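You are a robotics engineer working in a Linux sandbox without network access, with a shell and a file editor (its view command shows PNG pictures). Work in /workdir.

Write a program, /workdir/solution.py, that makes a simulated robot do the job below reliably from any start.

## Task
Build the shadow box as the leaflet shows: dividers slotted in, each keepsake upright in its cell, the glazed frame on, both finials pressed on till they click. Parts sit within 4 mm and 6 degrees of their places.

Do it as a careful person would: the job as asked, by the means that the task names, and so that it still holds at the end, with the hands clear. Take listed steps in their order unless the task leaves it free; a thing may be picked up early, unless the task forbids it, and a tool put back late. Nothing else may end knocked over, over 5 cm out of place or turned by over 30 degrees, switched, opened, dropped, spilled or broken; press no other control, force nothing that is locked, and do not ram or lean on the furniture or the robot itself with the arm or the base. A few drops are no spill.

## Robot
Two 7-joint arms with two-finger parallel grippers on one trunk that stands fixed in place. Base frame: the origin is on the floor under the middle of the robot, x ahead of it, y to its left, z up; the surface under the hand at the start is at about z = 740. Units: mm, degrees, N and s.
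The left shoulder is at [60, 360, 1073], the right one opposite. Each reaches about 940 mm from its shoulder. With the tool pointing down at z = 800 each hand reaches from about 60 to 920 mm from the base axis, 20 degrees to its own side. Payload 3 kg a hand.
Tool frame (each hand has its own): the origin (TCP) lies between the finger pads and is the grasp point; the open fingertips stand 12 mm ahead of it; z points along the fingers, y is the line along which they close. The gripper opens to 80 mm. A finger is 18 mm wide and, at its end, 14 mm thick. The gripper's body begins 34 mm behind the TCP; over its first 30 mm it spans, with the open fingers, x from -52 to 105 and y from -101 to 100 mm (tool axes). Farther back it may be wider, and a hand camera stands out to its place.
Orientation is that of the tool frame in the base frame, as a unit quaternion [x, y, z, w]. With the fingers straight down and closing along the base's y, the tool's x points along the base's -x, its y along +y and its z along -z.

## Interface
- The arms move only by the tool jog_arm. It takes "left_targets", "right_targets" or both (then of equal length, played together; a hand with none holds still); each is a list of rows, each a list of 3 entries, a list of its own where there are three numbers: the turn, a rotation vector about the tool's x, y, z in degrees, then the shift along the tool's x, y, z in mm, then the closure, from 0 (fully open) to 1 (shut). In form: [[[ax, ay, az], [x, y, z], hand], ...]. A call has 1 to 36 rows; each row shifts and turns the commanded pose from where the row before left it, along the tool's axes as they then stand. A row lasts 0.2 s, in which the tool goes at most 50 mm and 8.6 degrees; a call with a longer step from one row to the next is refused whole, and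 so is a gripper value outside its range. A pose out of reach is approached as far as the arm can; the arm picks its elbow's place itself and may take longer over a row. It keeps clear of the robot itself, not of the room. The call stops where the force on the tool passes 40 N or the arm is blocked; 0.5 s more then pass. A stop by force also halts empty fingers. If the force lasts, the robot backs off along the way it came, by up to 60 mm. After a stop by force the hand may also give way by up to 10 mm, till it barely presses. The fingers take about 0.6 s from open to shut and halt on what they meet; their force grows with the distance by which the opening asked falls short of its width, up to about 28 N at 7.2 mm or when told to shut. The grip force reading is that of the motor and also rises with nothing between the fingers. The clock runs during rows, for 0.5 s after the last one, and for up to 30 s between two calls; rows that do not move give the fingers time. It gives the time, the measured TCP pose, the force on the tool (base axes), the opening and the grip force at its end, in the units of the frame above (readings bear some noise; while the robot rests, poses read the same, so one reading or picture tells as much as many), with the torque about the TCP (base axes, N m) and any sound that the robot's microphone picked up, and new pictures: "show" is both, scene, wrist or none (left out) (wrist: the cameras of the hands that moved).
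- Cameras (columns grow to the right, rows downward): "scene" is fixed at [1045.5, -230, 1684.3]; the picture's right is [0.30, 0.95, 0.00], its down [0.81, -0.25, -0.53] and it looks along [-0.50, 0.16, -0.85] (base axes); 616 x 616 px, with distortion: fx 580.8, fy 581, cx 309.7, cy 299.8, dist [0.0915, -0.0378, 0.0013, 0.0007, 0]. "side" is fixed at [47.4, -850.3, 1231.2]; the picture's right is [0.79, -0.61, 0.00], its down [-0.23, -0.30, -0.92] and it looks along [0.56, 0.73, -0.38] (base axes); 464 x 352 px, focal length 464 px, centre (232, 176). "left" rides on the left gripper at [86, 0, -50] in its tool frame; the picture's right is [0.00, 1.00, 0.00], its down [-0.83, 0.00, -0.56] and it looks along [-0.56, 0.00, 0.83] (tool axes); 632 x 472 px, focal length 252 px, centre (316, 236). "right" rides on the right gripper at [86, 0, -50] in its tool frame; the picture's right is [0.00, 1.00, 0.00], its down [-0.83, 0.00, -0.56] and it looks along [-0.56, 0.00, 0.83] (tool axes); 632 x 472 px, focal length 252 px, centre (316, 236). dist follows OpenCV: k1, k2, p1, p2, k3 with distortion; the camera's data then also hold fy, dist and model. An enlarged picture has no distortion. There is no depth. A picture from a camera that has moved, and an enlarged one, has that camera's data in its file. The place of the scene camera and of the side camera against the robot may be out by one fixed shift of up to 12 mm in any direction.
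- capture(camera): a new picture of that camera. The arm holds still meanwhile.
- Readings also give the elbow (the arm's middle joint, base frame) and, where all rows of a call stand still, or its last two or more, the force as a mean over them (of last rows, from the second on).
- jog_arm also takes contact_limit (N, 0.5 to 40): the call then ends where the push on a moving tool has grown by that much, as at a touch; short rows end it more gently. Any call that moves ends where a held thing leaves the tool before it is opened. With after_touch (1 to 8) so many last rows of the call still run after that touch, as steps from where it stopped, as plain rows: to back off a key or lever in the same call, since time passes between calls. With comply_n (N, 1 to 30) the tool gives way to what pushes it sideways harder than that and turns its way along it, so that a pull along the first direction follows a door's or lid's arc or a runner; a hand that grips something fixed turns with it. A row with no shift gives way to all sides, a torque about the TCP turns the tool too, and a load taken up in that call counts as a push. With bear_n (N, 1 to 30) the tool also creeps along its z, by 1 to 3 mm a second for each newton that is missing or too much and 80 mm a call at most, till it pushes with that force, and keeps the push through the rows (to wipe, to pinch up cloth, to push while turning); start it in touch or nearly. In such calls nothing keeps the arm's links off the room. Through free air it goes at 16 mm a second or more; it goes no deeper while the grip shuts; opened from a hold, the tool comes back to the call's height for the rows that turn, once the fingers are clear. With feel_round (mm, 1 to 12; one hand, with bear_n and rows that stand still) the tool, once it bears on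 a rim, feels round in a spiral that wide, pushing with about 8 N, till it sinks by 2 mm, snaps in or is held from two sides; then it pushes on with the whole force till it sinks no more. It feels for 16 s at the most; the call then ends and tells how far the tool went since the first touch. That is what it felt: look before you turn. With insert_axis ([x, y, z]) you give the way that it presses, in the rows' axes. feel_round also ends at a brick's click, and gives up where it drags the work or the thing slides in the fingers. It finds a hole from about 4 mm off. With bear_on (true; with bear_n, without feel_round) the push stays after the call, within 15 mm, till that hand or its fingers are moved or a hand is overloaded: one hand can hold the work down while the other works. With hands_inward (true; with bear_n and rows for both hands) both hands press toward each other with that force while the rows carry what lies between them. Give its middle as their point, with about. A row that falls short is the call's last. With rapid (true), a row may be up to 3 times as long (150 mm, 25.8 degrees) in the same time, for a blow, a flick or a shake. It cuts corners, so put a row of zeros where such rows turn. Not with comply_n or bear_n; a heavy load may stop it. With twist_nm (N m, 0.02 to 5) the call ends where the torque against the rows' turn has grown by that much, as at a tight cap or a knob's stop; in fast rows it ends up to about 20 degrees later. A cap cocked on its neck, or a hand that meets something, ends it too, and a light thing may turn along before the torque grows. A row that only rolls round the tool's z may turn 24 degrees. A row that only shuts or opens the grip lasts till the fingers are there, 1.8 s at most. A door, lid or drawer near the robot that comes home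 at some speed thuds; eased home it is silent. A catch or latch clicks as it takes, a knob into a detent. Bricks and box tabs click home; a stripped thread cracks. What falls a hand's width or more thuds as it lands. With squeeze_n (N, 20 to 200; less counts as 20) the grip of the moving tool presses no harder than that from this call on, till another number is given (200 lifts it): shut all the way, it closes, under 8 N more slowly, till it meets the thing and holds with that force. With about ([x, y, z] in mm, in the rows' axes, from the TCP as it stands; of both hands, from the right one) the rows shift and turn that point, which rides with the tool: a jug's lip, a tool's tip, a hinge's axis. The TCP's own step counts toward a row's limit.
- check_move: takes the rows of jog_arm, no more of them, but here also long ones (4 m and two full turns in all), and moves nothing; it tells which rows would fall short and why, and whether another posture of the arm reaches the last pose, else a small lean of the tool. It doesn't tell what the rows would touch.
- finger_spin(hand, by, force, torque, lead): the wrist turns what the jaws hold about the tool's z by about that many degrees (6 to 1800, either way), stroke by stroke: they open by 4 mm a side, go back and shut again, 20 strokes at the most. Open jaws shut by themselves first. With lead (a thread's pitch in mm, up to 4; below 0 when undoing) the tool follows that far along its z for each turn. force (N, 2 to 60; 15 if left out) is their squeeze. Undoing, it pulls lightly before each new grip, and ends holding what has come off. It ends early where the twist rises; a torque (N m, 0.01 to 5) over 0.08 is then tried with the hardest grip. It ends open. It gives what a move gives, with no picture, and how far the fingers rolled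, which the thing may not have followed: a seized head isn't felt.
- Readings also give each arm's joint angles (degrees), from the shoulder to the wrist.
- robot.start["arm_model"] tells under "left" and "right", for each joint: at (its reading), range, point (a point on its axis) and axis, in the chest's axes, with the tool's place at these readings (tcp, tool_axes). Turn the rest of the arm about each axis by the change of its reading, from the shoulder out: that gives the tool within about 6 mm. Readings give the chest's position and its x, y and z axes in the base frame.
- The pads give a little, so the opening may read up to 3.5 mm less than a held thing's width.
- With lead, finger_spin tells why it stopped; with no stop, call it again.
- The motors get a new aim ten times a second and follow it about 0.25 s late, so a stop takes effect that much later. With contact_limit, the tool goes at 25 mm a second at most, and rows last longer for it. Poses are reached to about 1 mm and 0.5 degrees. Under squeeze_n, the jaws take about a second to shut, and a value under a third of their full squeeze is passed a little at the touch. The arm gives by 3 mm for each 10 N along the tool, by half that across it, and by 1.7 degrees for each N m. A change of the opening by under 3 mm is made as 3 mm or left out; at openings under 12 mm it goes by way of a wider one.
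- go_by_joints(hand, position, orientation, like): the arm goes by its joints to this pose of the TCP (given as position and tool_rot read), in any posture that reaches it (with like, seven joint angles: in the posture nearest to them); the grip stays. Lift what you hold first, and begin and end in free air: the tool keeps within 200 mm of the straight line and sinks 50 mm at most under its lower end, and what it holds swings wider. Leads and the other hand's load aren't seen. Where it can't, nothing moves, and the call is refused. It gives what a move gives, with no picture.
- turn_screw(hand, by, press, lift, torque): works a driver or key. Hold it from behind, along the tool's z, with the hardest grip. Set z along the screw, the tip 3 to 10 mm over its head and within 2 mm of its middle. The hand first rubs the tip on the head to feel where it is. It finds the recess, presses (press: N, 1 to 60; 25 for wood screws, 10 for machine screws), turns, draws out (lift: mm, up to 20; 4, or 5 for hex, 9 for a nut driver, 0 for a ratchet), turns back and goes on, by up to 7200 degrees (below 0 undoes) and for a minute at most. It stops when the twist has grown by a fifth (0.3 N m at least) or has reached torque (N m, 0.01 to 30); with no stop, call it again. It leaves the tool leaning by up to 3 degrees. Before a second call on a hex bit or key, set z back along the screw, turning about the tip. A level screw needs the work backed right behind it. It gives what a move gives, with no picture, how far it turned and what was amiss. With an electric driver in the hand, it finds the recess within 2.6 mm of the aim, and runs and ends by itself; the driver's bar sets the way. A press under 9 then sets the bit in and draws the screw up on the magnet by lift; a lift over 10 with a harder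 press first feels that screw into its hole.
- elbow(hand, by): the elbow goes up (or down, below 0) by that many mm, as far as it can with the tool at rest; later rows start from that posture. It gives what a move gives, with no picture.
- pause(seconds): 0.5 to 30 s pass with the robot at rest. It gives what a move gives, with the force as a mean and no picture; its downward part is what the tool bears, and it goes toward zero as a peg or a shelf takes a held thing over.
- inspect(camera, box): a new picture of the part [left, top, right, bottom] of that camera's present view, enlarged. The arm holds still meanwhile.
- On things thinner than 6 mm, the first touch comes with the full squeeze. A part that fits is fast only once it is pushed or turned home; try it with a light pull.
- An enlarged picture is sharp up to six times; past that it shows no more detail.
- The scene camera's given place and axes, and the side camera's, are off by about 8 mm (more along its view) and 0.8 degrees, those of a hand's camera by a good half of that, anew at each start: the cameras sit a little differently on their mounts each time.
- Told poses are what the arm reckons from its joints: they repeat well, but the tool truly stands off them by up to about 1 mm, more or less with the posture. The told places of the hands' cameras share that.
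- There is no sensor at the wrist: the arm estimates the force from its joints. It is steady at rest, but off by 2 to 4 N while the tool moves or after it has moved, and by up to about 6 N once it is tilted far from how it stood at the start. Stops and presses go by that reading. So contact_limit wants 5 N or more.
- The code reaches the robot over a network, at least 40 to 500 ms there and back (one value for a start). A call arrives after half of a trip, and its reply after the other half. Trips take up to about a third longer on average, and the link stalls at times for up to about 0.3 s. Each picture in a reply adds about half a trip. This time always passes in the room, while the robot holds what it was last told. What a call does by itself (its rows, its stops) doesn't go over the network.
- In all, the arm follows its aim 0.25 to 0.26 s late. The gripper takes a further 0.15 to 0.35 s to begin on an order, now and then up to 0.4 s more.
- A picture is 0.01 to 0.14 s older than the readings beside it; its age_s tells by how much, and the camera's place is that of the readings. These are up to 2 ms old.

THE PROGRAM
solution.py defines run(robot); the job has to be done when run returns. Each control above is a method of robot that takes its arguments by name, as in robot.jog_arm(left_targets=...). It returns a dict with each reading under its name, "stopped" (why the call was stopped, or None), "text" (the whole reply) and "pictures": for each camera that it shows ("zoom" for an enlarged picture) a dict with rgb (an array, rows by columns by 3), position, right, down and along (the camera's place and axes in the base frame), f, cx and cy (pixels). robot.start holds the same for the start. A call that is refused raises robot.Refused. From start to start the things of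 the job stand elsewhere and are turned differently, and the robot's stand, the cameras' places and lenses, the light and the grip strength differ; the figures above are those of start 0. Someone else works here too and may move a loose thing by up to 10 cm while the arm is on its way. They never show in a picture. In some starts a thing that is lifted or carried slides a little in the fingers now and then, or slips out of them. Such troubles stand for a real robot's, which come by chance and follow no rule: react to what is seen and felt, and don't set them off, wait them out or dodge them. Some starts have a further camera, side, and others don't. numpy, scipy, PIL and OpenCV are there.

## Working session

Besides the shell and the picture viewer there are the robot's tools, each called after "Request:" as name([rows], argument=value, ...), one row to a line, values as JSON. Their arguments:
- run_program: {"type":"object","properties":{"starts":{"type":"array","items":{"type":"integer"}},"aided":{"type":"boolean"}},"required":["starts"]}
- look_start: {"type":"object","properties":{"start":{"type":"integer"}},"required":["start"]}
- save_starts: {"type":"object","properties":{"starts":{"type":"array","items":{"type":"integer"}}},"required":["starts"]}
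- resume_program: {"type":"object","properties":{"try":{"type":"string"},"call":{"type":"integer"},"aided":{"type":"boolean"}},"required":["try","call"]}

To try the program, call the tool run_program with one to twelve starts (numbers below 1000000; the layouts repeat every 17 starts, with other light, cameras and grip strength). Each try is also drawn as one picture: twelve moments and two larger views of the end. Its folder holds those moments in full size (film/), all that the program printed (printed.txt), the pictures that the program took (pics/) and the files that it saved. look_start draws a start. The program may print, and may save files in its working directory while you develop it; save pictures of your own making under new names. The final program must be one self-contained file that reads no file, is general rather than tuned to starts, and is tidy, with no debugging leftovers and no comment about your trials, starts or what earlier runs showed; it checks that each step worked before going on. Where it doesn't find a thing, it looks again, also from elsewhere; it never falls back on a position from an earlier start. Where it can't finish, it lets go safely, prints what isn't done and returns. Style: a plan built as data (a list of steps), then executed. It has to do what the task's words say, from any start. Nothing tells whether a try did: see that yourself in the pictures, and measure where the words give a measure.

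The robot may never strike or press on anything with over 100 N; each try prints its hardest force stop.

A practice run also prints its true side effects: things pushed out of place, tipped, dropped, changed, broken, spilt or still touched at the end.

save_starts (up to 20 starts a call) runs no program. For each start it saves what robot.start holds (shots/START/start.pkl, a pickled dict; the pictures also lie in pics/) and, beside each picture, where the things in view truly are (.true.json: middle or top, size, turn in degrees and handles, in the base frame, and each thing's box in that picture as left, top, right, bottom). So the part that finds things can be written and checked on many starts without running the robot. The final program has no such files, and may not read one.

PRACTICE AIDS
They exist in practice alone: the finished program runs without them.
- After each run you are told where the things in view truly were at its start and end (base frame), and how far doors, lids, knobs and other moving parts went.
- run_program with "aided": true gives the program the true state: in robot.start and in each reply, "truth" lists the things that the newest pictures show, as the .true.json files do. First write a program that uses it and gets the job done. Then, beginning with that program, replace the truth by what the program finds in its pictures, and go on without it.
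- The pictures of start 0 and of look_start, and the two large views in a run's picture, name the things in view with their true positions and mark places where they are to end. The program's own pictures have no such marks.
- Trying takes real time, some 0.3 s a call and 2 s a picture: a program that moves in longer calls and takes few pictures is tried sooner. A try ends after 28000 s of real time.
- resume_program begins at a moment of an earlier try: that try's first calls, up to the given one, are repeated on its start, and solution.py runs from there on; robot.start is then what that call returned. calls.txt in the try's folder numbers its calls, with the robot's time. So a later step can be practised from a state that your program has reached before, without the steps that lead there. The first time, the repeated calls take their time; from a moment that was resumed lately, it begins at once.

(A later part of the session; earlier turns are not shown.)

```bash
cd /workdir; cat src/p7*
```

```text
# ---------------------------------------------------------------- what stands where


@dataclass(eq=False)
class Thing:
    kind: object
    pose: Pose = None       # None while its whereabouts are unknown
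    place: Pose = None      # in the case's axes, once it is built in
    home: Pose = None       # where it was first taken from
    views: tuple = ()       # in which it was last seen from close by
    missed_at: object = None    # where a last glance before the pick did not show it
    astray: bool = False    # it may have fallen or been knocked
    clicked: bool = False
    presses: int = 0

    @property
    def middle(self):
        return self.pose(self.kind.middle)


BODY = np.array([((-26, -101, -110), (26, 101, -36)), ((-52, -45, -110), (0, 45, -43)),
                 ((0, -45, -110), (98, 45, -50)), ((-55, -55, -260), (55, 55, -110))], float)


def hand_outline(opening):
    """The corners of the fingertips, palm, camera and wrist, in tool axes."""
    tips = corners(9 * SIDES, np.outer(SIDES, (opening / 2, opening / 2 + 13.6)).ravel(), (FINGERTIP,))
    return np.vstack([tips, *(corners(*box.T) for box in BODY)])


def hand_distance(opening, points):
    """The least distance of the hand from these points in tool axes; below zero if one lies in it."""
    x, y, z = np.abs(points[:, 0]), np.abs(points[:, 1]) - opening / 2, points[:, 2]
    thickness = 13.6 + 0.62 * np.clip(-3.5 - z, 0, 40)
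    fingers = np.stack([x - 9, np.maximum(-y, y - thickness), z - FINGERTIP], 1)
    beyond = np.vstack([fingers[None], np.maximum(BODY[:, None, 0] - points, points - BODY[:, None, 1])])
    outside = np.sqrt((np.maximum(beyond, 0) ** 2).sum(2))
    return np.where(outside > 0, outside, beyond.max(2)).min(initial=50.0)


class Scene:
    """The mat and the things on and round it, as far as they have been seen."""

    def __init__(self):
        self.mat = None
        self.case, self.rack = Thing(CASE), Thing(RACK)
        self.parts = [Thing(step.kind) for step in PLAN]
        self.frame = next(part for part in self.parts if part.kind is FRAME)

    @property
    def landmark(self):
        """What tells where the case is: the frame, once that is on."""
        return self.frame if self.frame.place else self.case

    def guides(self, thing):
        """The crests of the dividers that are built into the thing, with their places."""
        return [(part.kind.crest, part.place) for part in self.parts
                if thing is self.case and isinstance(part.kind, Divider) and part.place]

    def known(self, but=None):
        return [t for t in (self.case, self.rack, *self.parts) if t.pose is not None and t is not but]

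    def obstacles(self, but=None):
        rim = self.mat(MAT.points) if self.mat else np.zeros((0, 3))
        return np.vstack([rim, *(thing.pose(thing.kind.points) for thing in self.known(but))])

    def hiding(self, thing, eye):
        """The walls and bars that stand between the eye and the thing, and a divider's twin."""
        hulls = []
        for other in self.known(thing):
            if other.kind is thing.kind and isinstance(other.kind, Divider):
                hulls.append(other.pose(other.kind.hull + np.sign(other.kind.hull - other.kind.middle)))
            middle, seen_from = other.pose.inverse([thing.middle, eye])
            for solid in other.kind.solids:
                nearest = np.clip(middle, solid.min(0), solid.max(0))
                if (seen_from - nearest) @ (nearest - middle) > 0:
                    hulls.append(other.pose(solid))
        return hulls

    def update(self, thing, pose):
        """Note a thing's pose; the landmark takes the case and all that is built into it along."""
        thing.pose = pose
        if thing is self.landmark:
            self.case.pose = pose @ (thing.place or Pose()).inverse
            for part in self.parts:
                if part.place:
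                    part.pose = self.case.pose @ part.place

    def masks(self, sought=None, look_inside=False):
        """Convex bodies round the known things, where a search need not look; the glass is a place to look."""
        bodies = []
        for thing in self.known(sought):
            kind = thing.kind
            parts = [kind.hull if kind.solids else kind.points]
            if kind in (CASE, FRAME):
                parts = kind.solids if look_inside or self.frame.place else parts
            elif look_inside if kind is RACK else self.under_glass(thing):
                continue
            bodies += [thing.pose(part + 4 * np.sign(part - part.mean(0))) for part in parts]
        return bodies

    def under_glass(self, thing):
        return bool(self.frame.place and thing.place and thing.place.p[2] < CASE.height)

    def ground(self, points):
        """The height of the table, the mat, the case's floor or the frame's glass at these points."""
        heights = TABLE_Z
        for pose, half, top in ((self.mat, MAT.half + 1, MAT.height), (self.case.pose, CASE.inside[:2], FLOOR),
                                (self.frame.pose, FRAME.inside[:2], GLASS)):
            if pose:
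                spots = pose.inverse(points * (1, 1, 0) + Z * pose.p[2]) * (1, 1, 0)
                heights = np.where((np.abs(spots[..., :2]) < half).all(-1), pose(spots + Z * top)[..., 2], heights)
        return heights

    def rest_height(self, kind, pose):
        """The height at which a box of this kind rests, if nothing is amiss, where this pose is."""
        if self.case.pose and (np.abs(self.case.pose.inverse(pose.p)[:2]) < CASE.half).all():
            return MAT_Z + next((step.z for step in PLAN if step.kind is kind), 0)
        return RACK_Z if isinstance(kind, Divider) else MAT_Z

    def could_rest(self, thing, pose):
        """Whether a round thing can lie so: not within a wall or bar, and on the ground unless on a box."""
        if self.under_glass(thing):
            return True
        points, on_a_box = pose(thing.kind.points), False
        for other in self.known(thing):
            if isinstance(other.kind, Box):
                middle = other.pose.inverse(pose(thing.kind.middle))
                on_a_box |= (np.abs(middle[:2]) < other.kind.half + thing.kind.radius).all()
                if other.kind.inside and any((np.abs(middle - solid.mean(0)) < np.ptp(solid, axis=0) / 2 + 2).all()
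                                             for solid in other.kind.solids):
                    return False
        ground = self.ground(points)
        return ground.min() - 5 < points[:, 2].min() < ground.max() + (60 if on_a_box else 5)

    def astride(self, kind, pose, shift=0):
        """The pose of a round thing that stands here, or so much farther out, over the mat's edge; else None."""
        spot = self.mat.inverse(pose.p)
        beyond = np.abs(spot[:2]) - MAT.half
        if not 0.5 < beyond.max() + shift < kind.foot - 1:
            return None
        outward = self.mat.R[:, beyond.argmax()] * np.sign(spot[beyond.argmax()])
        sine = MAT.height / (1.08 * (beyond.max() + shift) + kind.foot)
        axis = outward * sine + Z * math.sqrt(1 - sine ** 2)
        foot = pose.at_height(TABLE_Z + kind.foot * sine).p + outward * shift
        return kind.lying(foot + axis * kind.height / 2, axis)

    def room(self, tool, opening, obstacles):
        """How far the hand stays from the obstacles, the table, the leaflet and the table's ends."""
        outline = tool(hand_outline(opening))
        left, near, up = self.mat.inverse(outline).T
        leaflet = np.where(np.abs(left) < 250, MAT.half[1] + 8 + 0.55 * up + near, np.inf)
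        least = min((outline[:, 2] - self.ground(outline)).min(), leaflet.min(), 580 - np.abs(left).max())
        if least < 0:
            return least
        points = tool.inverse(obstacles)
        close = (np.abs(points) < (17, 70, 20)).all(1) | (points[:, 2] < -20)
        return min(least, hand_distance(opening, points[close]))

    def free_spots(self, thing, near):
        """A few roomy spots on the mat, the nearer to a point the better."""
        grid = corners(range(-340, 341, 20), range(-90, 131, 20), (MAT.height,))
        spots = self.mat(grid)
        gaps = np.array([np.linalg.norm(self.obstacles(thing)[:, :2] - spot[:2], axis=1).min() for spot in spots])
        for other in self.known(thing):
            if other.kind.solids:
                gaps[(np.abs(other.pose.inverse(spots)[:, :2]) < other.kind.half).all(1)] = 0
        roomy = gaps > np.linalg.norm(thing.kind.points[:, :2], axis=1).max() + 16
        merit = np.where(roomy, np.minimum(gaps, 70) - 0.2 * np.linalg.norm(spots - near, axis=1), -np.inf)
        chosen = []
        while len(chosen) < 6 and np.isfinite(merit.max()):
            chosen.append(spots[merit.argmax()])
            merit[np.linalg.norm(spots - chosen[-1], axis=1) < 60] = -np.inf
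        return chosen


# ---------------------------------------------------------------- choosing grips


@dataclass
class Transfer:
    """A way to take a thing and set it down elsewhere."""

    cost: float
    arm: Arm
    grip: Grip
    opening: float      # on the way to the thing
    approach: Pose      # of the tool, with the fingertips just clear of the thing
    pick: Pose          # of the tool
    put: Pose           # of the tool
    drop: float = 0     # how far the thing falls because the fingers can't follow it down
    handed: object = None   # the transfer by which the other hand brings it to the pick


class Planner:
    """Weighs the grips of one thing against the arms' reach and the room for the hand."""

    RELEASE = 4.0   # by how much the fingers open to let go
    MEETING = np.array([520.0, -80.0, 960.0])     # where a thing goes from hand to hand

    def __init__(self, scene, thing):
        self.scene, self.thing, self.obstacles = scene, thing, scene.obstacles(thing)

    @staticmethod
    def strain(arm, tool):
        """The cost of an awkward pose; infinite if it is out of reach or deep in the other arm's half."""
        across = max(-arm.side * tool([0 * Z, -FLANGE * Z])[:, 1])
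        if tool.R[2, 2] > -0.5 or across > 260 or not arm.reaches(tool, 2):
            return np.inf
        *tip, yaw = arm.attitude(tool)
        excesses = ((abs(yaw + 80 * arm.side) - 118) / 3, across / 50, -arm.bend(tool) / 3,
                    np.linalg.norm(arm.wrist(tool)) - STRETCHED + 14)
        return np.linalg.norm(tip) / 12 + abs(yaw) / 50 + np.maximum(excesses, 0).sum()

    def meeting_strain(self, arm, tool):
        """The same where two hands meet: each stays on its own side, and neither points up."""
        if tool.R[2, 2] > 0.2 or (tool(-Z * 100) - self.MEETING)[1] * arm.side < 30 or not arm.reaches(tool):
            return np.inf
        return abs(arm.attitude(tool)[3] + 50 * arm.side) / 5

    def approach(self, pick):
        back = -pick.R[:, 2]
        over = ((self.thing.pose(self.thing.kind.points) - pick.p) @ back).max() + FINGERTIP + 8
        return pick.shifted(back * over)

    def picks(self, arm, grip):
        kind = self.thing.kind
        if hand_distance(grip.width + 4, grip.pose.inverse(kind.points)) < 0:
            return
        for symmetry in [Pose()] if grip.improvised else kind.turns:
            tool = self.thing.pose @ symmetry @ grip.pose
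            strain = self.strain(arm, tool)
            options = []
            for spare in (15, 10, 7, 5) if strain < np.inf else ():
                room = self.scene.room(tool, grip.width + spare, self.obstacles)
                if room > 0.5:
                    options.append((strain + 10 / min(room, 5) + 30 / spare - 4, grip.width + spare))
                if not -5 < room < 4:
                    break
            if options:
                cost, opening = min(options)
                yield cost, tool, opening

    def pinches(self):
        """Grips from above that close on the thing whichever way it lies."""
        pose, grips = self.thing.pose, []
        for yaw, lean, along, depth in itertools.product(range(0, 360, 15), (0, 20, -20), (0, 4, -4), (4, 0)):
            R = pointing_down(yaw, lean)
            tool = Pose(self.thing.middle + R @ (along, 0, depth - FINGERTIP), R)
            x, y, z = tool.inverse(pose(self.thing.kind.points)).T
            between = y[(np.abs(x) < 9) & (z < FINGERTIP - 1)]
            if len(between):
                centred = pose.inverse @ tool @ Pose(Y * (between.min() + between.max()) / 2)
                grips.append(Grip(centred, np.ptp(between) - 1, np.ptp(between) + abs(along) - depth, True))
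        return sorted(grips, key=lambda grip: grip.cost)

    def resting(self, near, tilts):
        """Goals, as (cost, pose), on free spots of the mat with one of these tilts."""
        kind, goals = self.thing.kind, []
        for rank, spot in enumerate(self.scene.free_spots(self.thing, near)):
            for tilt, symmetry in itertools.product(tilts, kind.turns[::2]):
                pose = symmetry @ Pose(R=turn(Y * tilt))
                shift = spot - Z * pose(kind.points)[:, 2].min() - pose(kind.middle) * (1, 1, 0)
                goals.append((2 * rank + abs(tilt), pose.shifted(shift)))
        return goals

    def puts(self, arm, grip, goals, drops):
        for cost, goal in goals:
            tool = goal @ grip.pose
            strain = self.strain(arm, tool)
            for drop in drops if strain < np.inf else ():
                room = self.scene.room(tool.shifted(Z * (drop - 2)), grip.width + self.RELEASE, self.obstacles)
                if room > -0.3 and all(self.scene.room(tool.shifted(Z * (drop + up)), grip.width, self.obstacles) > 1
                                       for up in (0, 8, 16)):
                    yield cost + strain + 2 * drop + 2 * max(0, 2 - room), tool.shifted(Z * drop), drop
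                    break

    def best(self, arms, grips, goals, drops=(0,)):
        """Transfers, cheapest first, to one of the goals, which are given as (cost, pose)."""
        found = []
        for grip, arm in itertools.product(grips, arms):
            if len(found) > 20 and grip.cost > min(transfer.cost for transfer in found):
                break
            picks = sorted(self.picks(arm, grip), key=lambda pick: pick[0])[:3]
            puts = sorted(self.puts(arm, grip, goals, drops), key=lambda put: put[0])[:3] if picks else []
            for (first, pick, opening), (second, put, drop) in itertools.product(picks, puts):
                roll = abs(arm.attitude(put)[3] - arm.attitude(pick)[3])
                cost = grip.cost + first + second + roll / 100 + 2 * (arm is not self.thing.views[0].arm)
                found.append(Transfer(cost, arm, grip, opening, self.approach(pick), pick, put, drop))
        return sorted(found, key=lambda transfer: transfer.cost)

    def presses(self, arms):
        """Transfers, cheapest first, that set the ends of shut fingers on top of the thing."""
        kind = self.thing.kind
        grips = [Round.grip(kind.height + 0.3 * abs(lean) + 1, 0, lean, 0, abs(lean)) for lean in (0, 12, -12)]
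        return self.best(arms, grips, [(0, self.thing.pose @ symmetry) for symmetry in kind.turns])

    def nudges(self, arms, way):
        """The same on its rear shoulder, leaning the way it is to go: so it neither tips nor stays behind."""
        points, ahead, found = self.thing.pose(self.thing.kind.points), unit(way), []
        for lean, yaw, inward in itertools.product((20, 14, 8), range(0, 360, 15), (0, 3, 5, 6.5)):
            tip = turn(np.cross(ahead, Z) * lean)
            depths = points @ tip @ -Z
            shoulder = points[depths < depths.min() + 0.2].mean(0)
            tool = Pose(shoulder + tip @ (ahead * inward + Z * FINGERTIP), tip @ pointing_down(yaw))
            room = min(self.scene.room(tool.shifted(shift), 0, self.obstacles) for shift in (0 * way, way))
            for arm in arms if room > 0.5 else ():
                cost = self.strain(arm, tool) + 100 / lean + inward / 2 + 6 / min(room, 2)
                found.append(Transfer(cost, arm, None, 0, tool, tool, tool))
        return sorted((transfer for transfer in found if transfer.cost < np.inf), key=lambda transfer: transfer.cost)

    def relays(self, arms, goals):
        """Transfers, cheapest first, in which the thing is turned over by going from hand to hand."""
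        kind, found = self.thing.kind, []
        offers = [Pose(self.MEETING - R @ kind.middle, R) for R in kind.offers]
        for grips, (giver, taker), offer in itertools.product(kind.relays, (arms, arms[::-1]), offers):
            (giving, taking), (given, taken) = grips, (offer @ grip.pose for grip in grips)
            meeting = self.meeting_strain(giver, given) + self.meeting_strain(taker, taken)
            if meeting == np.inf:
                continue
            picks = sorted(self.picks(giver, giving), key=lambda pick: pick[0])[:2]
            puts = sorted(self.puts(taker, taking, goals, (0,)), key=lambda put: put[0])[:2] if picks else []
            for (first, pick, opening), (second, put, _) in itertools.product(picks, puts):
                handed = Transfer(0, giver, giving, opening, self.approach(pick), pick, given)
                found.append(Transfer(giving.cost + first + meeting + second, taker, taking, taking.width + 26,
                                      taken @ Pose(-Z * 90), taken, put, handed=handed))
        return sorted(found, key=lambda transfer: transfer.cost)
```

```bash
cd /workdir; cat src/p8*
```

```text
# ---------------------------------------------------------------- moving about and looking


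def stance(ahead, aside, up, lean, yaw=0):
    """Where the tool stands to look at something, relative to that."""
    return Pose.level(0, 0, 0, yaw) @ Pose((ahead, aside, up), pointing_down(0, lean))


OVERVIEW = [stance(70, 0, 200, -15)]
WIDE_STANCES = [stance(70, aside, 200, -15) for aside in (-70, 70)]
ROUND_STANCES = [stance(0, 75, 100, 0), stance(35, 0, 120, -15), stance(0, -75, 100, 0)]
SIDE_STANCES = [stance(-40, 0, 75, 12, yaw) for yaw in (-75, 75)]
BOX_STANCES = [stance(35, 75, 165, -15), stance(35, -75, 165, -15)]
ASTRAY_STANCES = [stance(35, 100, 150, -15), stance(70, 0, 165, -15), stance(35, -100, 150, -15)]
CALIBRATION = [(-28, 0, 195, 0, -45), (25, 0, 190, -15, 0), (-70, 0, 175, 18, 0), (-8, 0, 182, 0, 60),
               (-15, 0, 200, 0, 125)]


class Surveyor:
    """Moves the hands over the table and keeps the scene up to date from what they see."""

    def __init__(self, robot):
        self.arms = [Arm(robot, 'left'), Arm(robot, 'right')]
        self.scene, self.active = Scene(), None

    # ------------------------------------------------------------ travel

    def aloft(self, arm, pose):
        """The pose raised, if need be, till the hand and what it holds clear all that stands."""
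        outline = [pose(hand_outline(arm.width))]
        held = arm.load and arm.load.thing
        if held:
            outline.append((pose @ arm.load.pose)(held.kind.points))
        highest = self.scene.obstacles(held)[:, 2].max(initial=MAT_Z + 53)
        return pose.shifted(Z * max(0, highest + 9 - np.vstack(outline)[:, 2].min()))

    def way(self, arm, goal, start=None):
        """Up, across and down; a hand that tips far does so at the height of the higher end."""
        ends = [self.aloft(arm, pose) for pose in (start or arm.aim, goal)]
        if angle_between(*(end.R[:, 2] for end in ends)) > 40:
            ends = [end.at_height(max(end.p[2] for end in ends)) for end in ends]
        return [*ends, goal]

    def go(self, arm, *way, **options):
        """A move that is to meet nothing."""
        if stop := arm.move(*way, **options):
            raise Setback(stop)

    def stops(self, arm, goal):
        """Where to halt on the way. Far out, where a wall may be, the hand doesn't turn much,
        and a long way outward is broken: either would swing the elbow out."""
        start, end, _ = self.way(arm, goal)
        out = [max(0, pose.p[1] * arm.side - 280) for pose in (start, end)]
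        if max(out) > 70 and np.linalg.norm(arm.attitude(end) - arm.attitude(start)) > 55:
            return [pose.shifted(-Y * arm.side * far) for pose, far in zip((start, end), out)]
        outward = (end.p - start.p)[1] * arm.side
        if outward > 200 and end.p[1] * arm.side > 200:
            return [end.shifted((start.p - end.p) * 90 / outward)]
        return []

    def unwind(self, arm):
        """A wound-up arm goes back to a plain posture, high over the table and only with both hands empty."""
        if arm.wound_up and not any(one.load for one in self.arms):
            here = self.aloft(arm, arm.aim)
            inward = Pose((here.p[0], 150 * arm.side, here.p[2]), here.R)
            for retreat in (here, inward, Pose((520, *inward.p[1:]), here.R)):
                if not arm.move(self.aloft(arm, arm.aim), retreat, retreat.at_height(980)):
                    break
            if arm.measured.p[2] > 920:
                arm.unwind()

    def cross(self, arm, goal, **options):
        """Go to the goal over all that stands."""
        self.unwind(arm)
        arm.raise_elbow()
        for stop in self.stops(arm, goal):
            self.go(arm, *self.way(arm, stop), **options)
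            arm.raise_elbow()
        self.go(arm, *self.way(arm, goal), **options)

    def park(self, arm):
        rest = Pose((590, 410 * arm.side, 950), pointing_down())
        if np.linalg.norm(arm.aim.p - rest.p) > 20:
            self.cross(arm, rest)

    def make_way_for(self, arm):
        self.active = arm
        for other in self.arms:
            if other is not arm:
                self.park(other)
        self.unwind(arm)

    def travel(self, arm, goal, **options):
        self.make_way_for(arm)
        self.cross(arm, goal, rest=3, **options)
        if np.linalg.norm(arm.measured.p - goal.p) > 6:
            arm.aim = arm.measured
            raise Setback(f'the {arm.name} hand fell short')

    # ------------------------------------------------------------ looking

    def vantages(self, arm, target, stances, yaw=0):
        """The stances round the target that the arm can take, tipped toward or from it as need be."""
        axis = unit(np.cross(Z, target - arm.shoulder))
        obstacles = self.scene.obstacles()
        poses = []
        for one in stances:
            tipped = (Pose(target, turn(axis * tip) @ turn(Z * yaw)) @ one for tip in (0, -8, 8, -16, 16, -24, 24))
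            poses += itertools.islice((pose for pose in tipped if arm.reaches(pose) and
                                       self.scene.room(pose, OPEN, obstacles) > 15), 1)
        return poses

    def views(self, arm, poses, points=None):
        views = []
        for pose in poses:
            arm.width = OPEN
            self.travel(arm, pose)
            views.append(arm.look(points))
        return views

    def views_of(self, target, stances, yaws=(0,), points=None, arms=None):
        """Views of the target from as many of the stances as one hand can take."""
        arms = sorted(arms or self.arms, key=lambda arm: -arm.side * target[1] - 220 * (arm is self.active))
        choices = [(arm, self.vantages(arm, target, stances, yaw)) for arm in arms for yaw in yaws]
        for arm, poses in sorted(choices, key=lambda choice: -len(choice[1])):
            self.make_way_for(arm)
            if poses and arm.can_follow([self.aloft(arm, arm.aim), *poses]):
                return self.views(arm, poses, points)
        return []

    def sweep(self, shift=0):
        """Views of the whole mat and its surroundings."""
        spots = [(side * (across + shift), along + shift) for side in SIDES
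                 for across, along in ((380, 110), (380, -70), (120, -70), (120, 110))]
        return [view for spot in spots for view in self.views_of(self.scene.mat((*spot, 8)), OVERVIEW)]

    def chart(self, views, masks):
        """A map of the mat and the table beside it."""
        extent = self.scene.mat(corners((-570, 570), (-180, 210), (0,)))
        return Map(views, extent.min(0), extent.max(0), 2, masks)

    # ------------------------------------------------------------ first bearings

    def get_bearings(self):
        """A poor calibration is done over; if it stays poor, it is as good as that arm allows."""
        for shift, least_quality in ((0, 0.65), (70, 0.6), (-50, 0.5)):
            try:
                views = self.find_mat(shift)
                self.find_case(views, least_quality)
                self.scene.mat = fit_edges(MAT, self.scene.mat, views, 14)[0]
                self.find_parts(self.sweep() + views)
                return
            except Setback as setback:
                reason = setback
        raise reason

    def find_mat(self, shift):
        """Find the mat, and take its grey for each camera's white balance."""
        views = []
        for arm in self.arms:
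            poses = [Pose((460 + shift, y * arm.side, 1020), pointing_down(0, -15)) for y in (340, 110)]
            views += self.views(arm, poses)
        score, mat = Map(views, (200, -650), (950, 650), 5).seek_box(MAT, TABLE_Z, range(84, 97, 3))[0]
        if score < 0.3:
            raise Setback('the mat was not found')
        points = mat(corners(range(-400, 401, 8), range(-150, 151, 8), (MAT.height,)))
        for arm in self.arms:
            colours = np.vstack([view.sample(view.raw * view.clear_of()[..., None], view.project(points))
                                 for view in views if view.arm is arm])
            arm.white_balance = 1 / np.nanmedian(colours / (colours.mean(1, keepdims=True) + 1e-3), 0)
        self.scene.mat = mat
        return views

    def find_case(self, views, least_quality):
        """Find the case, calibrate both cameras on it, and tell by its ring which way it faces."""
        case = fit_edges(CASE, self.chart(views, []).seek_box(CASE, MAT_Z)[0][1], views, 36)[0]
        close_views = []
        for arm in reversed(self.arms):
            stances = [stance(*numbers, -arm.side * yaw) for *numbers, yaw in CALIBRATION]
            own = self.views(arm, self.vantages(arm, case(CASE.middle), stances), case(CASE.hull * 1.25))
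            guesses = [case @ Pose.level(0, 0, 0, yaw) for yaw in (0, 90)]
            case, quality, arm.mount, arm.zeros = best_fit(calibrate(arm, guess, own) for guess in guesses)
            if quality < least_quality or len(own) < 4:
                arm.mount, arm.zeros = Pose(), np.zeros(7)
                raise Setback(f'the {arm.name} camera did not make out the case')
            close_views += own
        ends = [case @ symmetry for symmetry in CASE.turns]
        gold = []
        for end in ends:
            ring = end(RING + CIRCLE[:13] * 8.5)
            gold.append(max(np.nan_to_num(view.sample(GOLD.match(view.colours(250)), view.project(ring))).mean()
                            for view in close_views))
        if abs(gold[0] - gold[1]) < 0.15:
            raise Setback('the ring of the case was not found')
        self.scene.case.pose = ends[np.argmax(gold)].at_height(MAT_Z)

    def find_parts(self, views):
        scene = self.scene
        for kinds in ([FRAME], [LONG_DIVIDER, SHORT_DIVIDER]):
            chart = self.chart(views, scene.masks())
            for part in scene.parts:
                if part.kind in kinds:
                    self.assign(part, chart)
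        dividers = [part.pose for part in scene.known() if isinstance(part.kind, Divider)]
        if dividers:
            scene.rack.pose = Pose(np.mean([pose.p for pose in dividers], 0), dividers[0].R).at_height(MAT_Z)
        chart = self.chart(views, scene.masks())
        for part in scene.parts:
            if isinstance(part.kind, Round):
                self.assign(part, chart)

    def assign(self, thing, chart, avoid=()):
        """Put the thing at the likeliest place on the map that is not spoken for."""
        kind = thing.kind
        if isinstance(kind, Round):
            candidates = chart.seek_round(kind, self.scene.ground(chart.at(0)))
        elif thing.astray and thing is not self.scene.landmark:
            candidates = chart.seek_fallen(kind)
        else:
            base = thing.pose.p[2] if thing.place else RACK_Z if isinstance(kind, Divider) else MAT_Z
            candidates = chart.seek_box(kind, base)
        taken = [other.middle for other in self.scene.known(thing)
                 if other.kind in (kind, WATCH, REEL, NEST) and not self.scene.under_glass(other)]
        for score, pose in candidates:
            if score > 0.12 and all(np.linalg.norm((pose(kind.middle) - spot)[:2]) > 16 for spot in (*taken, *avoid)):
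                if thing is self.scene.landmark:
                    pose = Pose.level(*pose.p, wrapped(pose.yaw, thing.pose.yaw, 180))
                thing.pose = pose
                return True
        return False

    # ------------------------------------------------------------ one thing

    def examine(self, thing, first_yaw=0):
        """Fix the thing's pose from close by; if it is not where it was, look ever farther round."""
        scene, last, empty = self.scene, thing.pose, []
        if last and self.look_closely(thing, first_yaw):
            return
        thing.astray = True
        for search, yaw in enumerate((40, 0, 80, 40)):
            if last and search == 0:
                views = self.views_of(last(thing.kind.middle), WIDE_STANCES)
            else:
                views = self.sweep(20 * (search - 2))
            masks = [] if thing.kind in (CASE, FRAME) else scene.masks(thing, look_inside=search % 2)
            for _ in range(3 if search else 2):
                if views and self.assign(thing, self.chart(views, masks), empty):
                    if self.look_closely(thing, yaw):
                        return
                    empty.append(thing.middle)
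            thing.pose = last
            if search == 0:
                empty.clear()
        raise Setback(f'the {thing.kind.name} was not found')

    def look_closely(self, thing, yaw, arms=None):
        kind = thing.kind
        if isinstance(kind, Round):
            loose_finial = kind is FINIAL and thing.middle[2] < MAT_Z + 40
            stances = ROUND_STANCES + SIDE_STANCES if loose_finial else ROUND_STANCES
            views = self.views_of(thing.middle, stances, (yaw, -yaw), thing.middle + SPHERE * 38)
        else:
            yaws, stances = (yaw, yaw + 45, yaw - 45), BOX_STANCES
            if isinstance(kind, Divider):
                yaws = sorted((wrapped(thing.pose.yaw + flip) for flip in (0, 180)), key=abs)
                stances = ASTRAY_STANCES if thing.astray else stances
            surroundings = thing.pose(kind.hull + (15 + 20 * thing.astray) * np.sign(kind.hull - kind.middle))
            views = self.views_of(thing.middle, stances, yaws, surroundings, arms)
        if len(views) < 2:
            return False
        if isinstance(kind, Round):
            pose = self.fit_round(thing, views)
            if pose and pose.tilt > 9 and stances is ROUND_STANCES:
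                middle = pose(kind.middle)
                views += self.views_of(middle, SIDE_STANCES, (yaw, -yaw), middle + SPHERE * 38, [views[0].arm])
                pose = self.fit_round(thing, views)
        elif thing is self.scene.landmark:
            pose = self.fit_box(thing, thing.pose, views)
        else:
            pose = not thing.astray and self.fit_box(thing, thing.pose, views) or self.fit_fallen(thing, views)
        if pose is None:
            return False
        thing.views = views
        self.scene.update(thing, pose)
        return True

    def patches(self, thing, views, reach):
        return [Patch(view, thing.kind, thing.pose, reach, self.scene.hiding(thing, view.camera.p))
                for view in views]

    def shift_of(self, thing, views):
        """The shift of a round thing from its pose in these views; a long one if they don't show it."""
        patches, fits = self.patches(thing, views, 7), []
        for guess in (climb(patches, thing.pose, (3, 3, 0, 0, 0)), thing.pose):
            for patch in patches:
                patch.learn(guess, 1.5)
            pose = climb(patches, guess, (1, 1, 0, 0, 0))
            if max(patch.likeness(pose) for patch in patches) < 0.8:
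                break
            fits.append((pose.p - thing.pose.p, evidence(patches, pose)))
        return best_fit(fits)[0] if fits else 50 * Z

    def fit_round(self, thing, views):
        kind = thing.kind

        def leaning(near):
            return filter(None, (self.scene.astride(kind, near, shift) for shift in range(-16, 17, 2)))

        patches = self.patches(thing, views, 12)
        pose = fit_round(patches, thing.pose, 12, leaning)
        if kind is FINIAL or thing.astray:
            settled = self.settle(kind, patches, pose)
            if kind is FINIAL or evidence(patches, settled) > 0.96 * evidence(patches, pose):
                pose = settled
        if kind is REEL and pose.tilt > 90:     # both its ends look alike
            pose = kind.lying(pose(kind.middle), -pose.R[:, 2])
        if np.median([patch.likeness(pose) for patch in patches]) < 1.2 or not self.scene.could_rest(thing, pose):
            return None
        if pose.tilt < 45 and (tipped := self.scene.astride(kind, pose)):
            tipped = climb(patches, tipped, (1, 1, 0, 0, 0))
            tipped = climb(patches, self.scene.astride(kind, tipped) or tipped, (0.5, 0.5, 0, 0, 0))
            if evidence(patches, tipped) > (1 if kind is FINIAL else 0.92) * evidence(patches, pose):
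                return tipped
        if pose.tilt < 9:
            pose = climb(patches, kind.lying(pose(kind.middle), Z), (0.5, 0.5, 0.5, 0, 0))
        return kind.lying(pose(kind.middle), pose.R[:, 2])

    def settle(self, kind, patches, pose):
        """The likeliest way to rest on the ground here; a plain shape or a shadow can mislead a free fit."""
        middle = pose(kind.middle)
        grounds = np.unique(self.scene.ground(middle + CIRCLE * 4).round())
        levels = [z for z in grounds if -7 < middle[2] - kind.middle[2] - z < (7 if kind is FINIAL else 11)]
        guesses = [kind.lying(middle, turn(axis * tilt) @ Z) for tilt in kind.rests
                   for axis in (CIRCLE[::2] if tilt % 180 else [X])]
        if levels:
            guesses = [guess.shifted(Z * (z - guess(kind.points)[:, 2].min())) for guess in guesses for z in levels]
        fits = (climb(patches, guess, (1, 1, 0 if levels else 1, 0, 0)) for guess in guesses)
        best = max(fits, key=lambda fit: evidence(patches, fit))
        return climb(patches, best, (0.5, 0.5, 0, 8 * (45 < best.tilt < 170), 0))

    def fit_fallen(self, thing, views):
        """A box that has gone astray is found by its colour; unless it has toppled, its edges then tell more."""
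        patches = self.patches(thing, views, 30)
        pose = fit_fallen(patches, thing.pose)
        likeness = np.median([patch.likeness(pose) for patch in patches])
        if likeness > 0.6 and (thing.kind is FRAME or pose.tilt < 15):
            return self.fit_box(thing, pose, views) or (pose if likeness > 1.2 else None)
        return pose if likeness > 1.2 else None

    def fit_box(self, thing, start, views):
        """A box is taken to lie level at its usual height unless the views clearly tell otherwise."""
        kind = thing.kind
        level = Pose.level(*start.p[:2], self.scene.rest_height(kind, start), start.yaw)
        near, far = (fit_edges(kind, level, views, reach, guides=self.scene.guides(thing)) for reach in (9, 36))
        pose, quality = far if far[1] > near[1] + 0.05 else near
        if thing is not self.scene.landmark:
            leeway = (20, 20, 5, 2 if kind is FRAME else 0.01, 4, 10)
            free, free_quality = best_fit(fit_edges(kind, guess, views, 14, leeway) for guess in (start, pose))
            rise = (free(kind.hull) - pose(kind.hull))[:, 2]
            lowest, highest = (-5, 2.5) if kind is FRAME else (-8, 8)
            if (rise.min() < lowest or rise.max() > highest) and free_quality > quality:
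                pose, quality = free, free_quality
        return pose if quality > 0.4 else None
```

```bash
cd /workdir; cat src/p9*
```

```text
# ---------------------------------------------------------------- building

ATTEMPTS = 12   # moves and checks that one step may take
AMENDMENTS = 4  # times that keepsakes are put right again
TOUCH = 7       # N at which a hand that feels its way stops
GIVE = 1.8      # by how much arm and pads yield before a thing slides


class Builder(Surveyor):
    """Carries out the steps. Each action moves the work on by one stage and tells if it is done."""

    def __init__(self, robot):
        super().__init__(robot)
        self.todo, self.amendments = list(PLAN), 0

    def build(self):
        self.get_bearings()
        while self.todo:
            self.carry_out(self.todo[0])
            done = self.todo.pop(0)
            if any(step.action == 'lay_on' for step in (done, *self.todo[:1])):
                self.amend()

    def carry_out(self, step):
        scene = self.scene
        goal = (scene.case.pose @ step.place).p
        free = [part for part in scene.parts if part.kind is step.kind and not part.place]
        thing = min(free, key=lambda part: np.linalg.norm(part.middle - goal) if part.pose else np.inf)
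        reason, setbacks = 'it did not come to rest in its place', 0
        for attempt in range(ATTEMPTS):
            try:
                if attempt and not self.covered():
                    self.examine(scene.landmark)
                self.examine(thing, 40 * (setbacks % 3))
                if getattr(self, step.action)(thing, step.place):
                    if step in PLAN:
                        thing.pose, thing.place = scene.case.pose @ step.place, step.place
                    return
            except Setback as setback:
                reason, setbacks = str(setback), setbacks + 1
                self.let_go()
                thing.astray = True
        raise Setback(reason)

    def amend(self):
        """Just before and after the frame goes on: add the steps that bring shifted keepsakes back."""
        scene, frame = self.scene, self.scene.frame
        self.examine(scene.landmark)
        cells = [(step, part) for step, part in zip(PLAN, scene.parts) if step.action == 'stand_in']
        shifts = np.array([self.shift_of(part, scene.landmark.views) for _, part in cells])
        if frame.place:     # a small shift of them all is the frame's play on its pegs
            shifts -= np.clip(np.median(shifts, 0), -1.2, 1.2)
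        strays = [(step, part) for (step, part), shift in zip(cells, shifts) if np.linalg.norm(shift) > 3
                  and not (self.look_closely(part, 0) and self.stands(part, step.place, 3))]
        if not strays or self.amendments == AMENDMENTS:
            return
        self.amendments += 1
        steps = [step for step, _ in strays]
        for _, part in strays:
            part.place = None
        if frame.place:
            frame.place, home = None, scene.case.pose.inverse @ frame.home
            steps = [Step('take_off', FRAME, *home.p.round(), home.yaw), *steps, PLAN[scene.parts.index(frame)]]
        self.todo[:0] = steps

    def covered(self):
        """Whether the case lies under a frame that is not yet known to be seated."""
        case, frame = self.scene.case, self.scene.frame
        return frame.pose and not frame.place and np.linalg.norm(frame.pose.p - case.pose.p) < 80

    # ------------------------------------------------------------ the leaflet's actions

    def slot_in(self, divider, place):
        """Being longer than the hollow, a divider stands on the floor only if it is in its slots."""
        aside, above = self.misplacement(divider, place)
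        if aside < 6 and above < 2.5:
            return True
        self.transfer(divider, place)
        return False

    def stand_in(self, keepsake, place):
        if self.stands(keepsake, place, 2.5):
            return True
        if self.stands(keepsake, place, 18) and not self.plan(keepsake, place):
            self.slide(keepsake, (self.scene.case.pose @ place).p)
        else:
            self.transfer(keepsake, place)
        return False

    def lay_on(self, frame, place):
        """Only with both pegs through its holes does the frame lie flat on the rim."""
        aside, above = self.misplacement(frame, place)
        if aside > 10 or above > 2.5:
            if self.covered() and frame.home:     # it may have shifted the case, which it now hides
                place = self.scene.case.pose.inverse @ frame.home
            self.transfer(frame, place)
            return False
        goal = self.scene.case.pose @ place
        frame.place = place
        self.scene.update(frame, Pose.level(*frame.pose.p[:2], goal.p[2], wrapped(frame.pose.yaw, goal.yaw, 180)))
        return True

    def take_off(self, frame, place):
        if not self.covered():
            return True
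        self.transfer(frame, place)
        return False

    def press_on(self, finial, place):
        aside, above = self.misplacement(finial, place)
        if aside > 6 or above > 4:
            self.transfer(finial, place)
            return False
        if not finial.clicked:
            finial.pose = Pose((self.scene.case.pose @ place).p)
            arm = self.touch(finial, Planner(self.scene, finial).presses(self.arms))
            clicks = arm.clicks
            for force in (20, 26, 30):
                if arm.clicks == clicks:
                    arm.move(arm.aim, rest=10, bear_n=force)
            self.back_off(arm)
            finial.clicked, finial.presses = arm.clicks > clicks, finial.presses + 1
        if not finial.clicked and finial.presses == 3:
            print('A finial is on its peg and pressed hard, but no click was heard.')
            return True
        return finial.clicked

    def stands(self, keepsake, place, tolerance):
        aside, above = self.misplacement(keepsake, place)
        return aside < tolerance and above < 3 and keepsake.pose.tilt < 12

    def misplacement(self, thing, place):
        """By how much the thing is beside and above its place."""
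        goal, kind = self.scene.case.pose @ place, thing.kind
        points = kind.hull if kind.solids else kind.middle[None]
        offsets = min(((thing.pose @ symmetry)(points) - goal(points) for symmetry in kind.turns),
                      key=np.linalg.norm)
        return np.linalg.norm(offsets[:, :2], axis=1).max(), np.abs(offsets[:, 2]).max()

    # ------------------------------------------------------------ from one place to another

    def feasible(self, transfer):
        """Whether the arms can follow the whole way."""
        arm = transfer.arm
        self.make_way_for(arm)
        way = [*self.way(arm, transfer.approach), transfer.pick, *self.way(arm, transfer.put, transfer.pick)]
        return arm.can_follow(way) and (not transfer.handed or self.feasible(transfer.handed))

    def choose(self, transfers):
        return next(filter(self.feasible, transfers[:30]), None)

    def plan(self, thing, place):
        """A transfer that takes the thing straight to its place, if there is one."""
        kind, planner = thing.kind, Planner(self.scene, thing)
        goals = [(0, self.scene.case.pose @ place @ symmetry) for symmetry in kind.turns]
        if isinstance(kind, Box):
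            return (self.choose(planner.best(self.arms, kind.grips, goals))
                    or self.choose(planner.relays(self.arms, goals)))
        if thing.pose.tilt < 45:
            return self.choose(planner.best(self.arms, kind.grips, goals, range(0, 28, 2)))
        return None

    def detours(self, thing, near):
        """Lists of transfers, the most useful first, that set the thing on the mat as nearly upright as can be."""
        kind, tilt, planner = thing.kind, thing.pose.tilt, Planner(self.scene, thing)
        if tilt < 45:
            yield planner.best(self.arms, kind.grips, planner.resting(near, [0]))
        if isinstance(kind, Round):
            if tilt > 125:
                yield planner.relays(self.arms, planner.resting(near, [0]))
            if tilt > 45:
                yield planner.best(self.arms, kind.turning_grips, planner.resting(thing.middle, range(-110, 111, 10)),
                                   range(0, 9, 2))
            yield planner.best(self.arms, planner.pinches(), planner.resting(thing.middle, [tilt]))

    def transfer(self, thing, place):
        """Bring the thing to its place, or else to a spot from where that can be done."""
        case, transfer = self.scene.case, self.plan(thing, place)
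        if not transfer:
            return self.set_aside(thing, (case.pose @ place).p * (1, 0.5, 1) - X * 150)
        arm = transfer.arm
        in_case = case.pose.inverse @ transfer.put @ transfer.grip.pose.inverse
        if not self.covered():
            # The same hand, turned the same way, shares its errors between looking and placing.
            self.look_closely(self.scene.landmark, arm.attitude(transfer.put)[3], [arm])
        self.pick_up(thing, transfer)
        self.carry(arm, case.pose @ in_case)
        if thing.kind is not FRAME:
            self.check_case(arm)
        clicks = arm.clicks
        self.set_down(arm, case.pose @ in_case, transfer.drop)
        thing.clicked = arm.clicks > clicks

    def set_aside(self, thing, near):
        transfer = next(filter(None, map(self.choose, self.detours(thing, near))), None)
        if not transfer:
            raise Setback(f'no hand can get at the {thing.kind.name}')
        goal = transfer.put @ transfer.grip.pose.inverse
        self.pick_up(thing, transfer)
        self.carry(transfer.arm, goal)
        self.set_down(transfer.arm, goal, transfer.drop)

    # ------------------------------------------------------------ taking

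    def align(self, arm, goal):
        """Go to the goal, and again till the arm also reads that it is there."""
        for _ in range(4):
            error = arm.measured.inverse @ goal
            if np.linalg.norm(error(SPHERE * 50) - SPHERE * 50, axis=1).max() < 0.6:
                break
            if arm.aim is goal:
                arm.aim = arm.measured
            self.go(arm, goal, rest=3)
        arm.aim = goal

    @staticmethod
    def feel(arm, goal):
        """Go gently to the goal or till a touch; gives how far off the goal still is."""
        arm.move(goal, pace=3, contact_limit=TOUCH)
        return np.linalg.norm(arm.measured.p - goal.p)

    @staticmethod
    def back_off(arm):
        arm.move(arm.aim.shifted(Z * 35), pace=10, rest=2)
        arm.aim = arm.measured

    def pick_up(self, thing, transfer):
        if transfer.handed:
            return self.take_over(thing, transfer)
        arm = transfer.arm
        arm.width = transfer.opening
        self.travel(arm, transfer.approach)
        self.align(arm, arm.aim)
        self.check_unmoved(thing, arm)
        self.seize(thing, transfer)
        thing.home = thing.home or thing.pose
        self.go(arm, arm.aim.shifted(Z * 20), pace=8)

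    def take_over(self, thing, transfer):
        """The other hand picks the thing up and holds it out; this one takes it from there."""
        giver, arm = transfer.handed.arm, transfer.arm
        self.pick_up(thing, transfer.handed)
        self.carry(giver, transfer.pick @ transfer.grip.pose.inverse)
        self.align(giver, giver.aim)
        arm.width = transfer.opening
        try:
            self.cross(arm, transfer.approach)
            self.align(arm, transfer.pick @ Pose(-Z * 35))
            self.seize(thing, transfer)
        except Setback:
            arm.move(transfer.approach)
            self.park(arm)
            raise
        arm.load.origin, giver.load = transfer.put, None
        giver.grip(transfer.handed.grip.width + 15)
        self.go(giver, giver.aim @ Pose(-Z * 90), pace=15)

    def seize(self, thing, transfer):
        """Feel the way to the pick and close the fingers."""
        arm, grip, name = transfer.arm, transfer.grip, thing.kind.name
        if all(self.feel(arm, transfer.pick) > 3.5 for _ in range(2)):
            raise Setback(f'the fingers met something on their way to the {name}')
        arm.grip(0)
        if abs(arm.opening - grip.width) > min(10 if grip.improvised else 3.5, grip.width / 2):
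            arm.grip(transfer.opening)
            raise Setback(f'the fingers missed the {name}')
        short = transfer.pick.inverse(arm.measured.p) * (1, 0, 1)
        arm.load = Load(thing, (grip.pose @ Pose(short)).inverse, arm.measured, arm.opening)

    def check_unmoved(self, thing, arm):
        """A last glance; it is left out where a closer look has just proved it wrong."""
        kind = thing.kind
        if thing.missed_at is not None and np.linalg.norm(thing.middle - thing.missed_at) < 2.5:
            return
        if isinstance(kind, Round):
            shift = self.shift_of(thing, [arm.look(thing.middle + SPHERE * 34)])
        elif thing.pose.tilt > 15:
            return
        else:
            pose, quality = fit_edges(kind, thing.pose, [arm.look()], 5, (2, 2, 0.01, 0.01, 0.01, 1))
            shift = pose.p - thing.pose.p if quality > 0.2 else np.inf
        if np.linalg.norm(shift) > 4:
            thing.missed_at = thing.middle
            raise Setback(f'the {kind.name} has been moved')

    # ------------------------------------------------------------ setting down

    def carry(self, arm, goal):
        """Bring the held thing high over this pose."""
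        self.travel(arm, self.aloft(arm, goal @ arm.load.pose.inverse), pace=30, spin=6)
        self.check_hold(arm)

    @staticmethod
    def check_hold(arm):
        if not arm.holds():
            raise Setback(f'the {arm.load.thing.kind.name} slipped')

    def check_case(self, arm):
        landmark = self.scene.landmark
        pose, quality = fit_edges(landmark.kind, landmark.pose, [arm.look()], 5, (2, 2, 1, 0.01, 0.01, 0.7),
                                  self.scene.guides(landmark))
        if quality < 0.2 or np.linalg.norm(pose.p - landmark.pose.p) > 4:
            raise Setback('the case has been moved')

    def set_down(self, arm, goal, drop):
        """Lower the held thing to this pose and let go."""
        thing = arm.load.thing
        seated = self.lower(arm, goal @ arm.load.pose.inverse, drop)
        self.check_hold(arm)
        if not seated:
            raise Setback(f'the {thing.kind.name} would not go down')
        self.release(arm, arm.opening + Planner.RELEASE)
        thing.pose = thing.pose.shifted(-Z * drop)

    def lower(self, arm, put, drop=0):
        """Lower the loaded hand to this pose, feeling for the way where it is stopped; tells if it got there."""
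        kind = arm.load.thing.kind
        slack = 12 if isinstance(kind, Round) and kind is not FINIAL else 5
        arm.move(self.aloft(arm, put))
        self.align(arm, put.shifted(Z * {FRAME: 22, FINIAL: 11}.get(kind, 31 - drop)))
        for height in kind.catches:
            self.sway_past(arm, put.shifted(Z * height), 1.6)
        for sway in (1.6, 2.8):
            if self.feel(arm, put.shifted(-Z)) < slack:
                return True
            self.sway_past(arm, put.at_height(arm.measured.p[2]), sway)
        return self.feel(arm, put.shifted(-Z)) < slack

    @staticmethod
    def sway_past(arm, pose, sway):
        """Sink slowly past this pose, swaying every way, so that edges find their slots and holes their pegs."""
        strokes = [pose.shifted(turn(Z * 150 * count) @ X * sway + Z * up)
                   for count, up in enumerate(np.linspace(2.5, -2.5, 31))]
        arm.move(pose.shifted(Z * 2.5), *strokes, pose.shifted(-Z * 2.5), pace=sway, contact_limit=12)

    def release(self, arm, opening):
        load, arm.load = arm.load, None
        load.thing.pose, load.thing.astray = arm.measured @ load.pose, False
        arm.grip(opening)
        self.back_off(arm)

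    def let_go(self):
        """Put back what a hand still holds, and lift the hands clear."""
        for arm in self.arms:
            if arm.holds():
                arm.move(*self.way(arm, arm.load.origin)[:2], pace=30)
                self.lower(arm, arm.load.origin)
                self.release(arm, arm.opening + 8)
            elif arm.load:
                lost = arm.measured @ arm.load.pose
                arm.load.thing.pose, arm.load = Pose.level(*lost.p[:2], MAT_Z, lost.yaw), None
            arm.move(self.aloft(arm, arm.aim))

    # ------------------------------------------------------------ with shut fingers

    def touch(self, thing, transfers):
        """Set shut fingers on the thing by one of these transfers; gives the arm."""
        transfer = self.choose(transfers)
        if not transfer:
            raise Setback(f'no hand can get at the {thing.kind.name}')
        arm = transfer.arm
        arm.width = 0
        self.travel(arm, transfer.put.shifted(Z * 6))
        self.align(arm, arm.aim)
        if not arm.move(arm.aim.shifted(-Z * 14), pace=1.5, contact_limit=5):
            raise Setback(f'the {thing.kind.name} was not felt')
        return arm

    def slide(self, thing, goal):
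        """Take a keepsake along the floor of its cell by pressing on it."""
        way, planner = (goal - thing.pose.p) * (1, 1, 0), Planner(self.scene, thing)
        arm = self.touch(thing, planner.nudges(self.arms, way)[:15] + planner.presses(self.arms))
        arm.move(arm.aim, arm.aim, arm.aim.shifted(way + unit(way) * GIVE), pace=1, rest=2, bear_n=6)
        thing.pose = Pose(goal)
        self.back_off(arm)


def run(robot):
    builder = Builder(robot)
    try:
        builder.build()
    except (Setback, robot.Refused) as trouble:
        print(f'Stopped: {trouble}. Not done:', '; '.join(map(str, builder.todo)))
    try:
        builder.let_go()
        for arm in builder.arms:
            builder.park(arm)
    except (Setback, robot.Refused) as trouble:
        print(f'The hands are not parked: {trouble}.')
```

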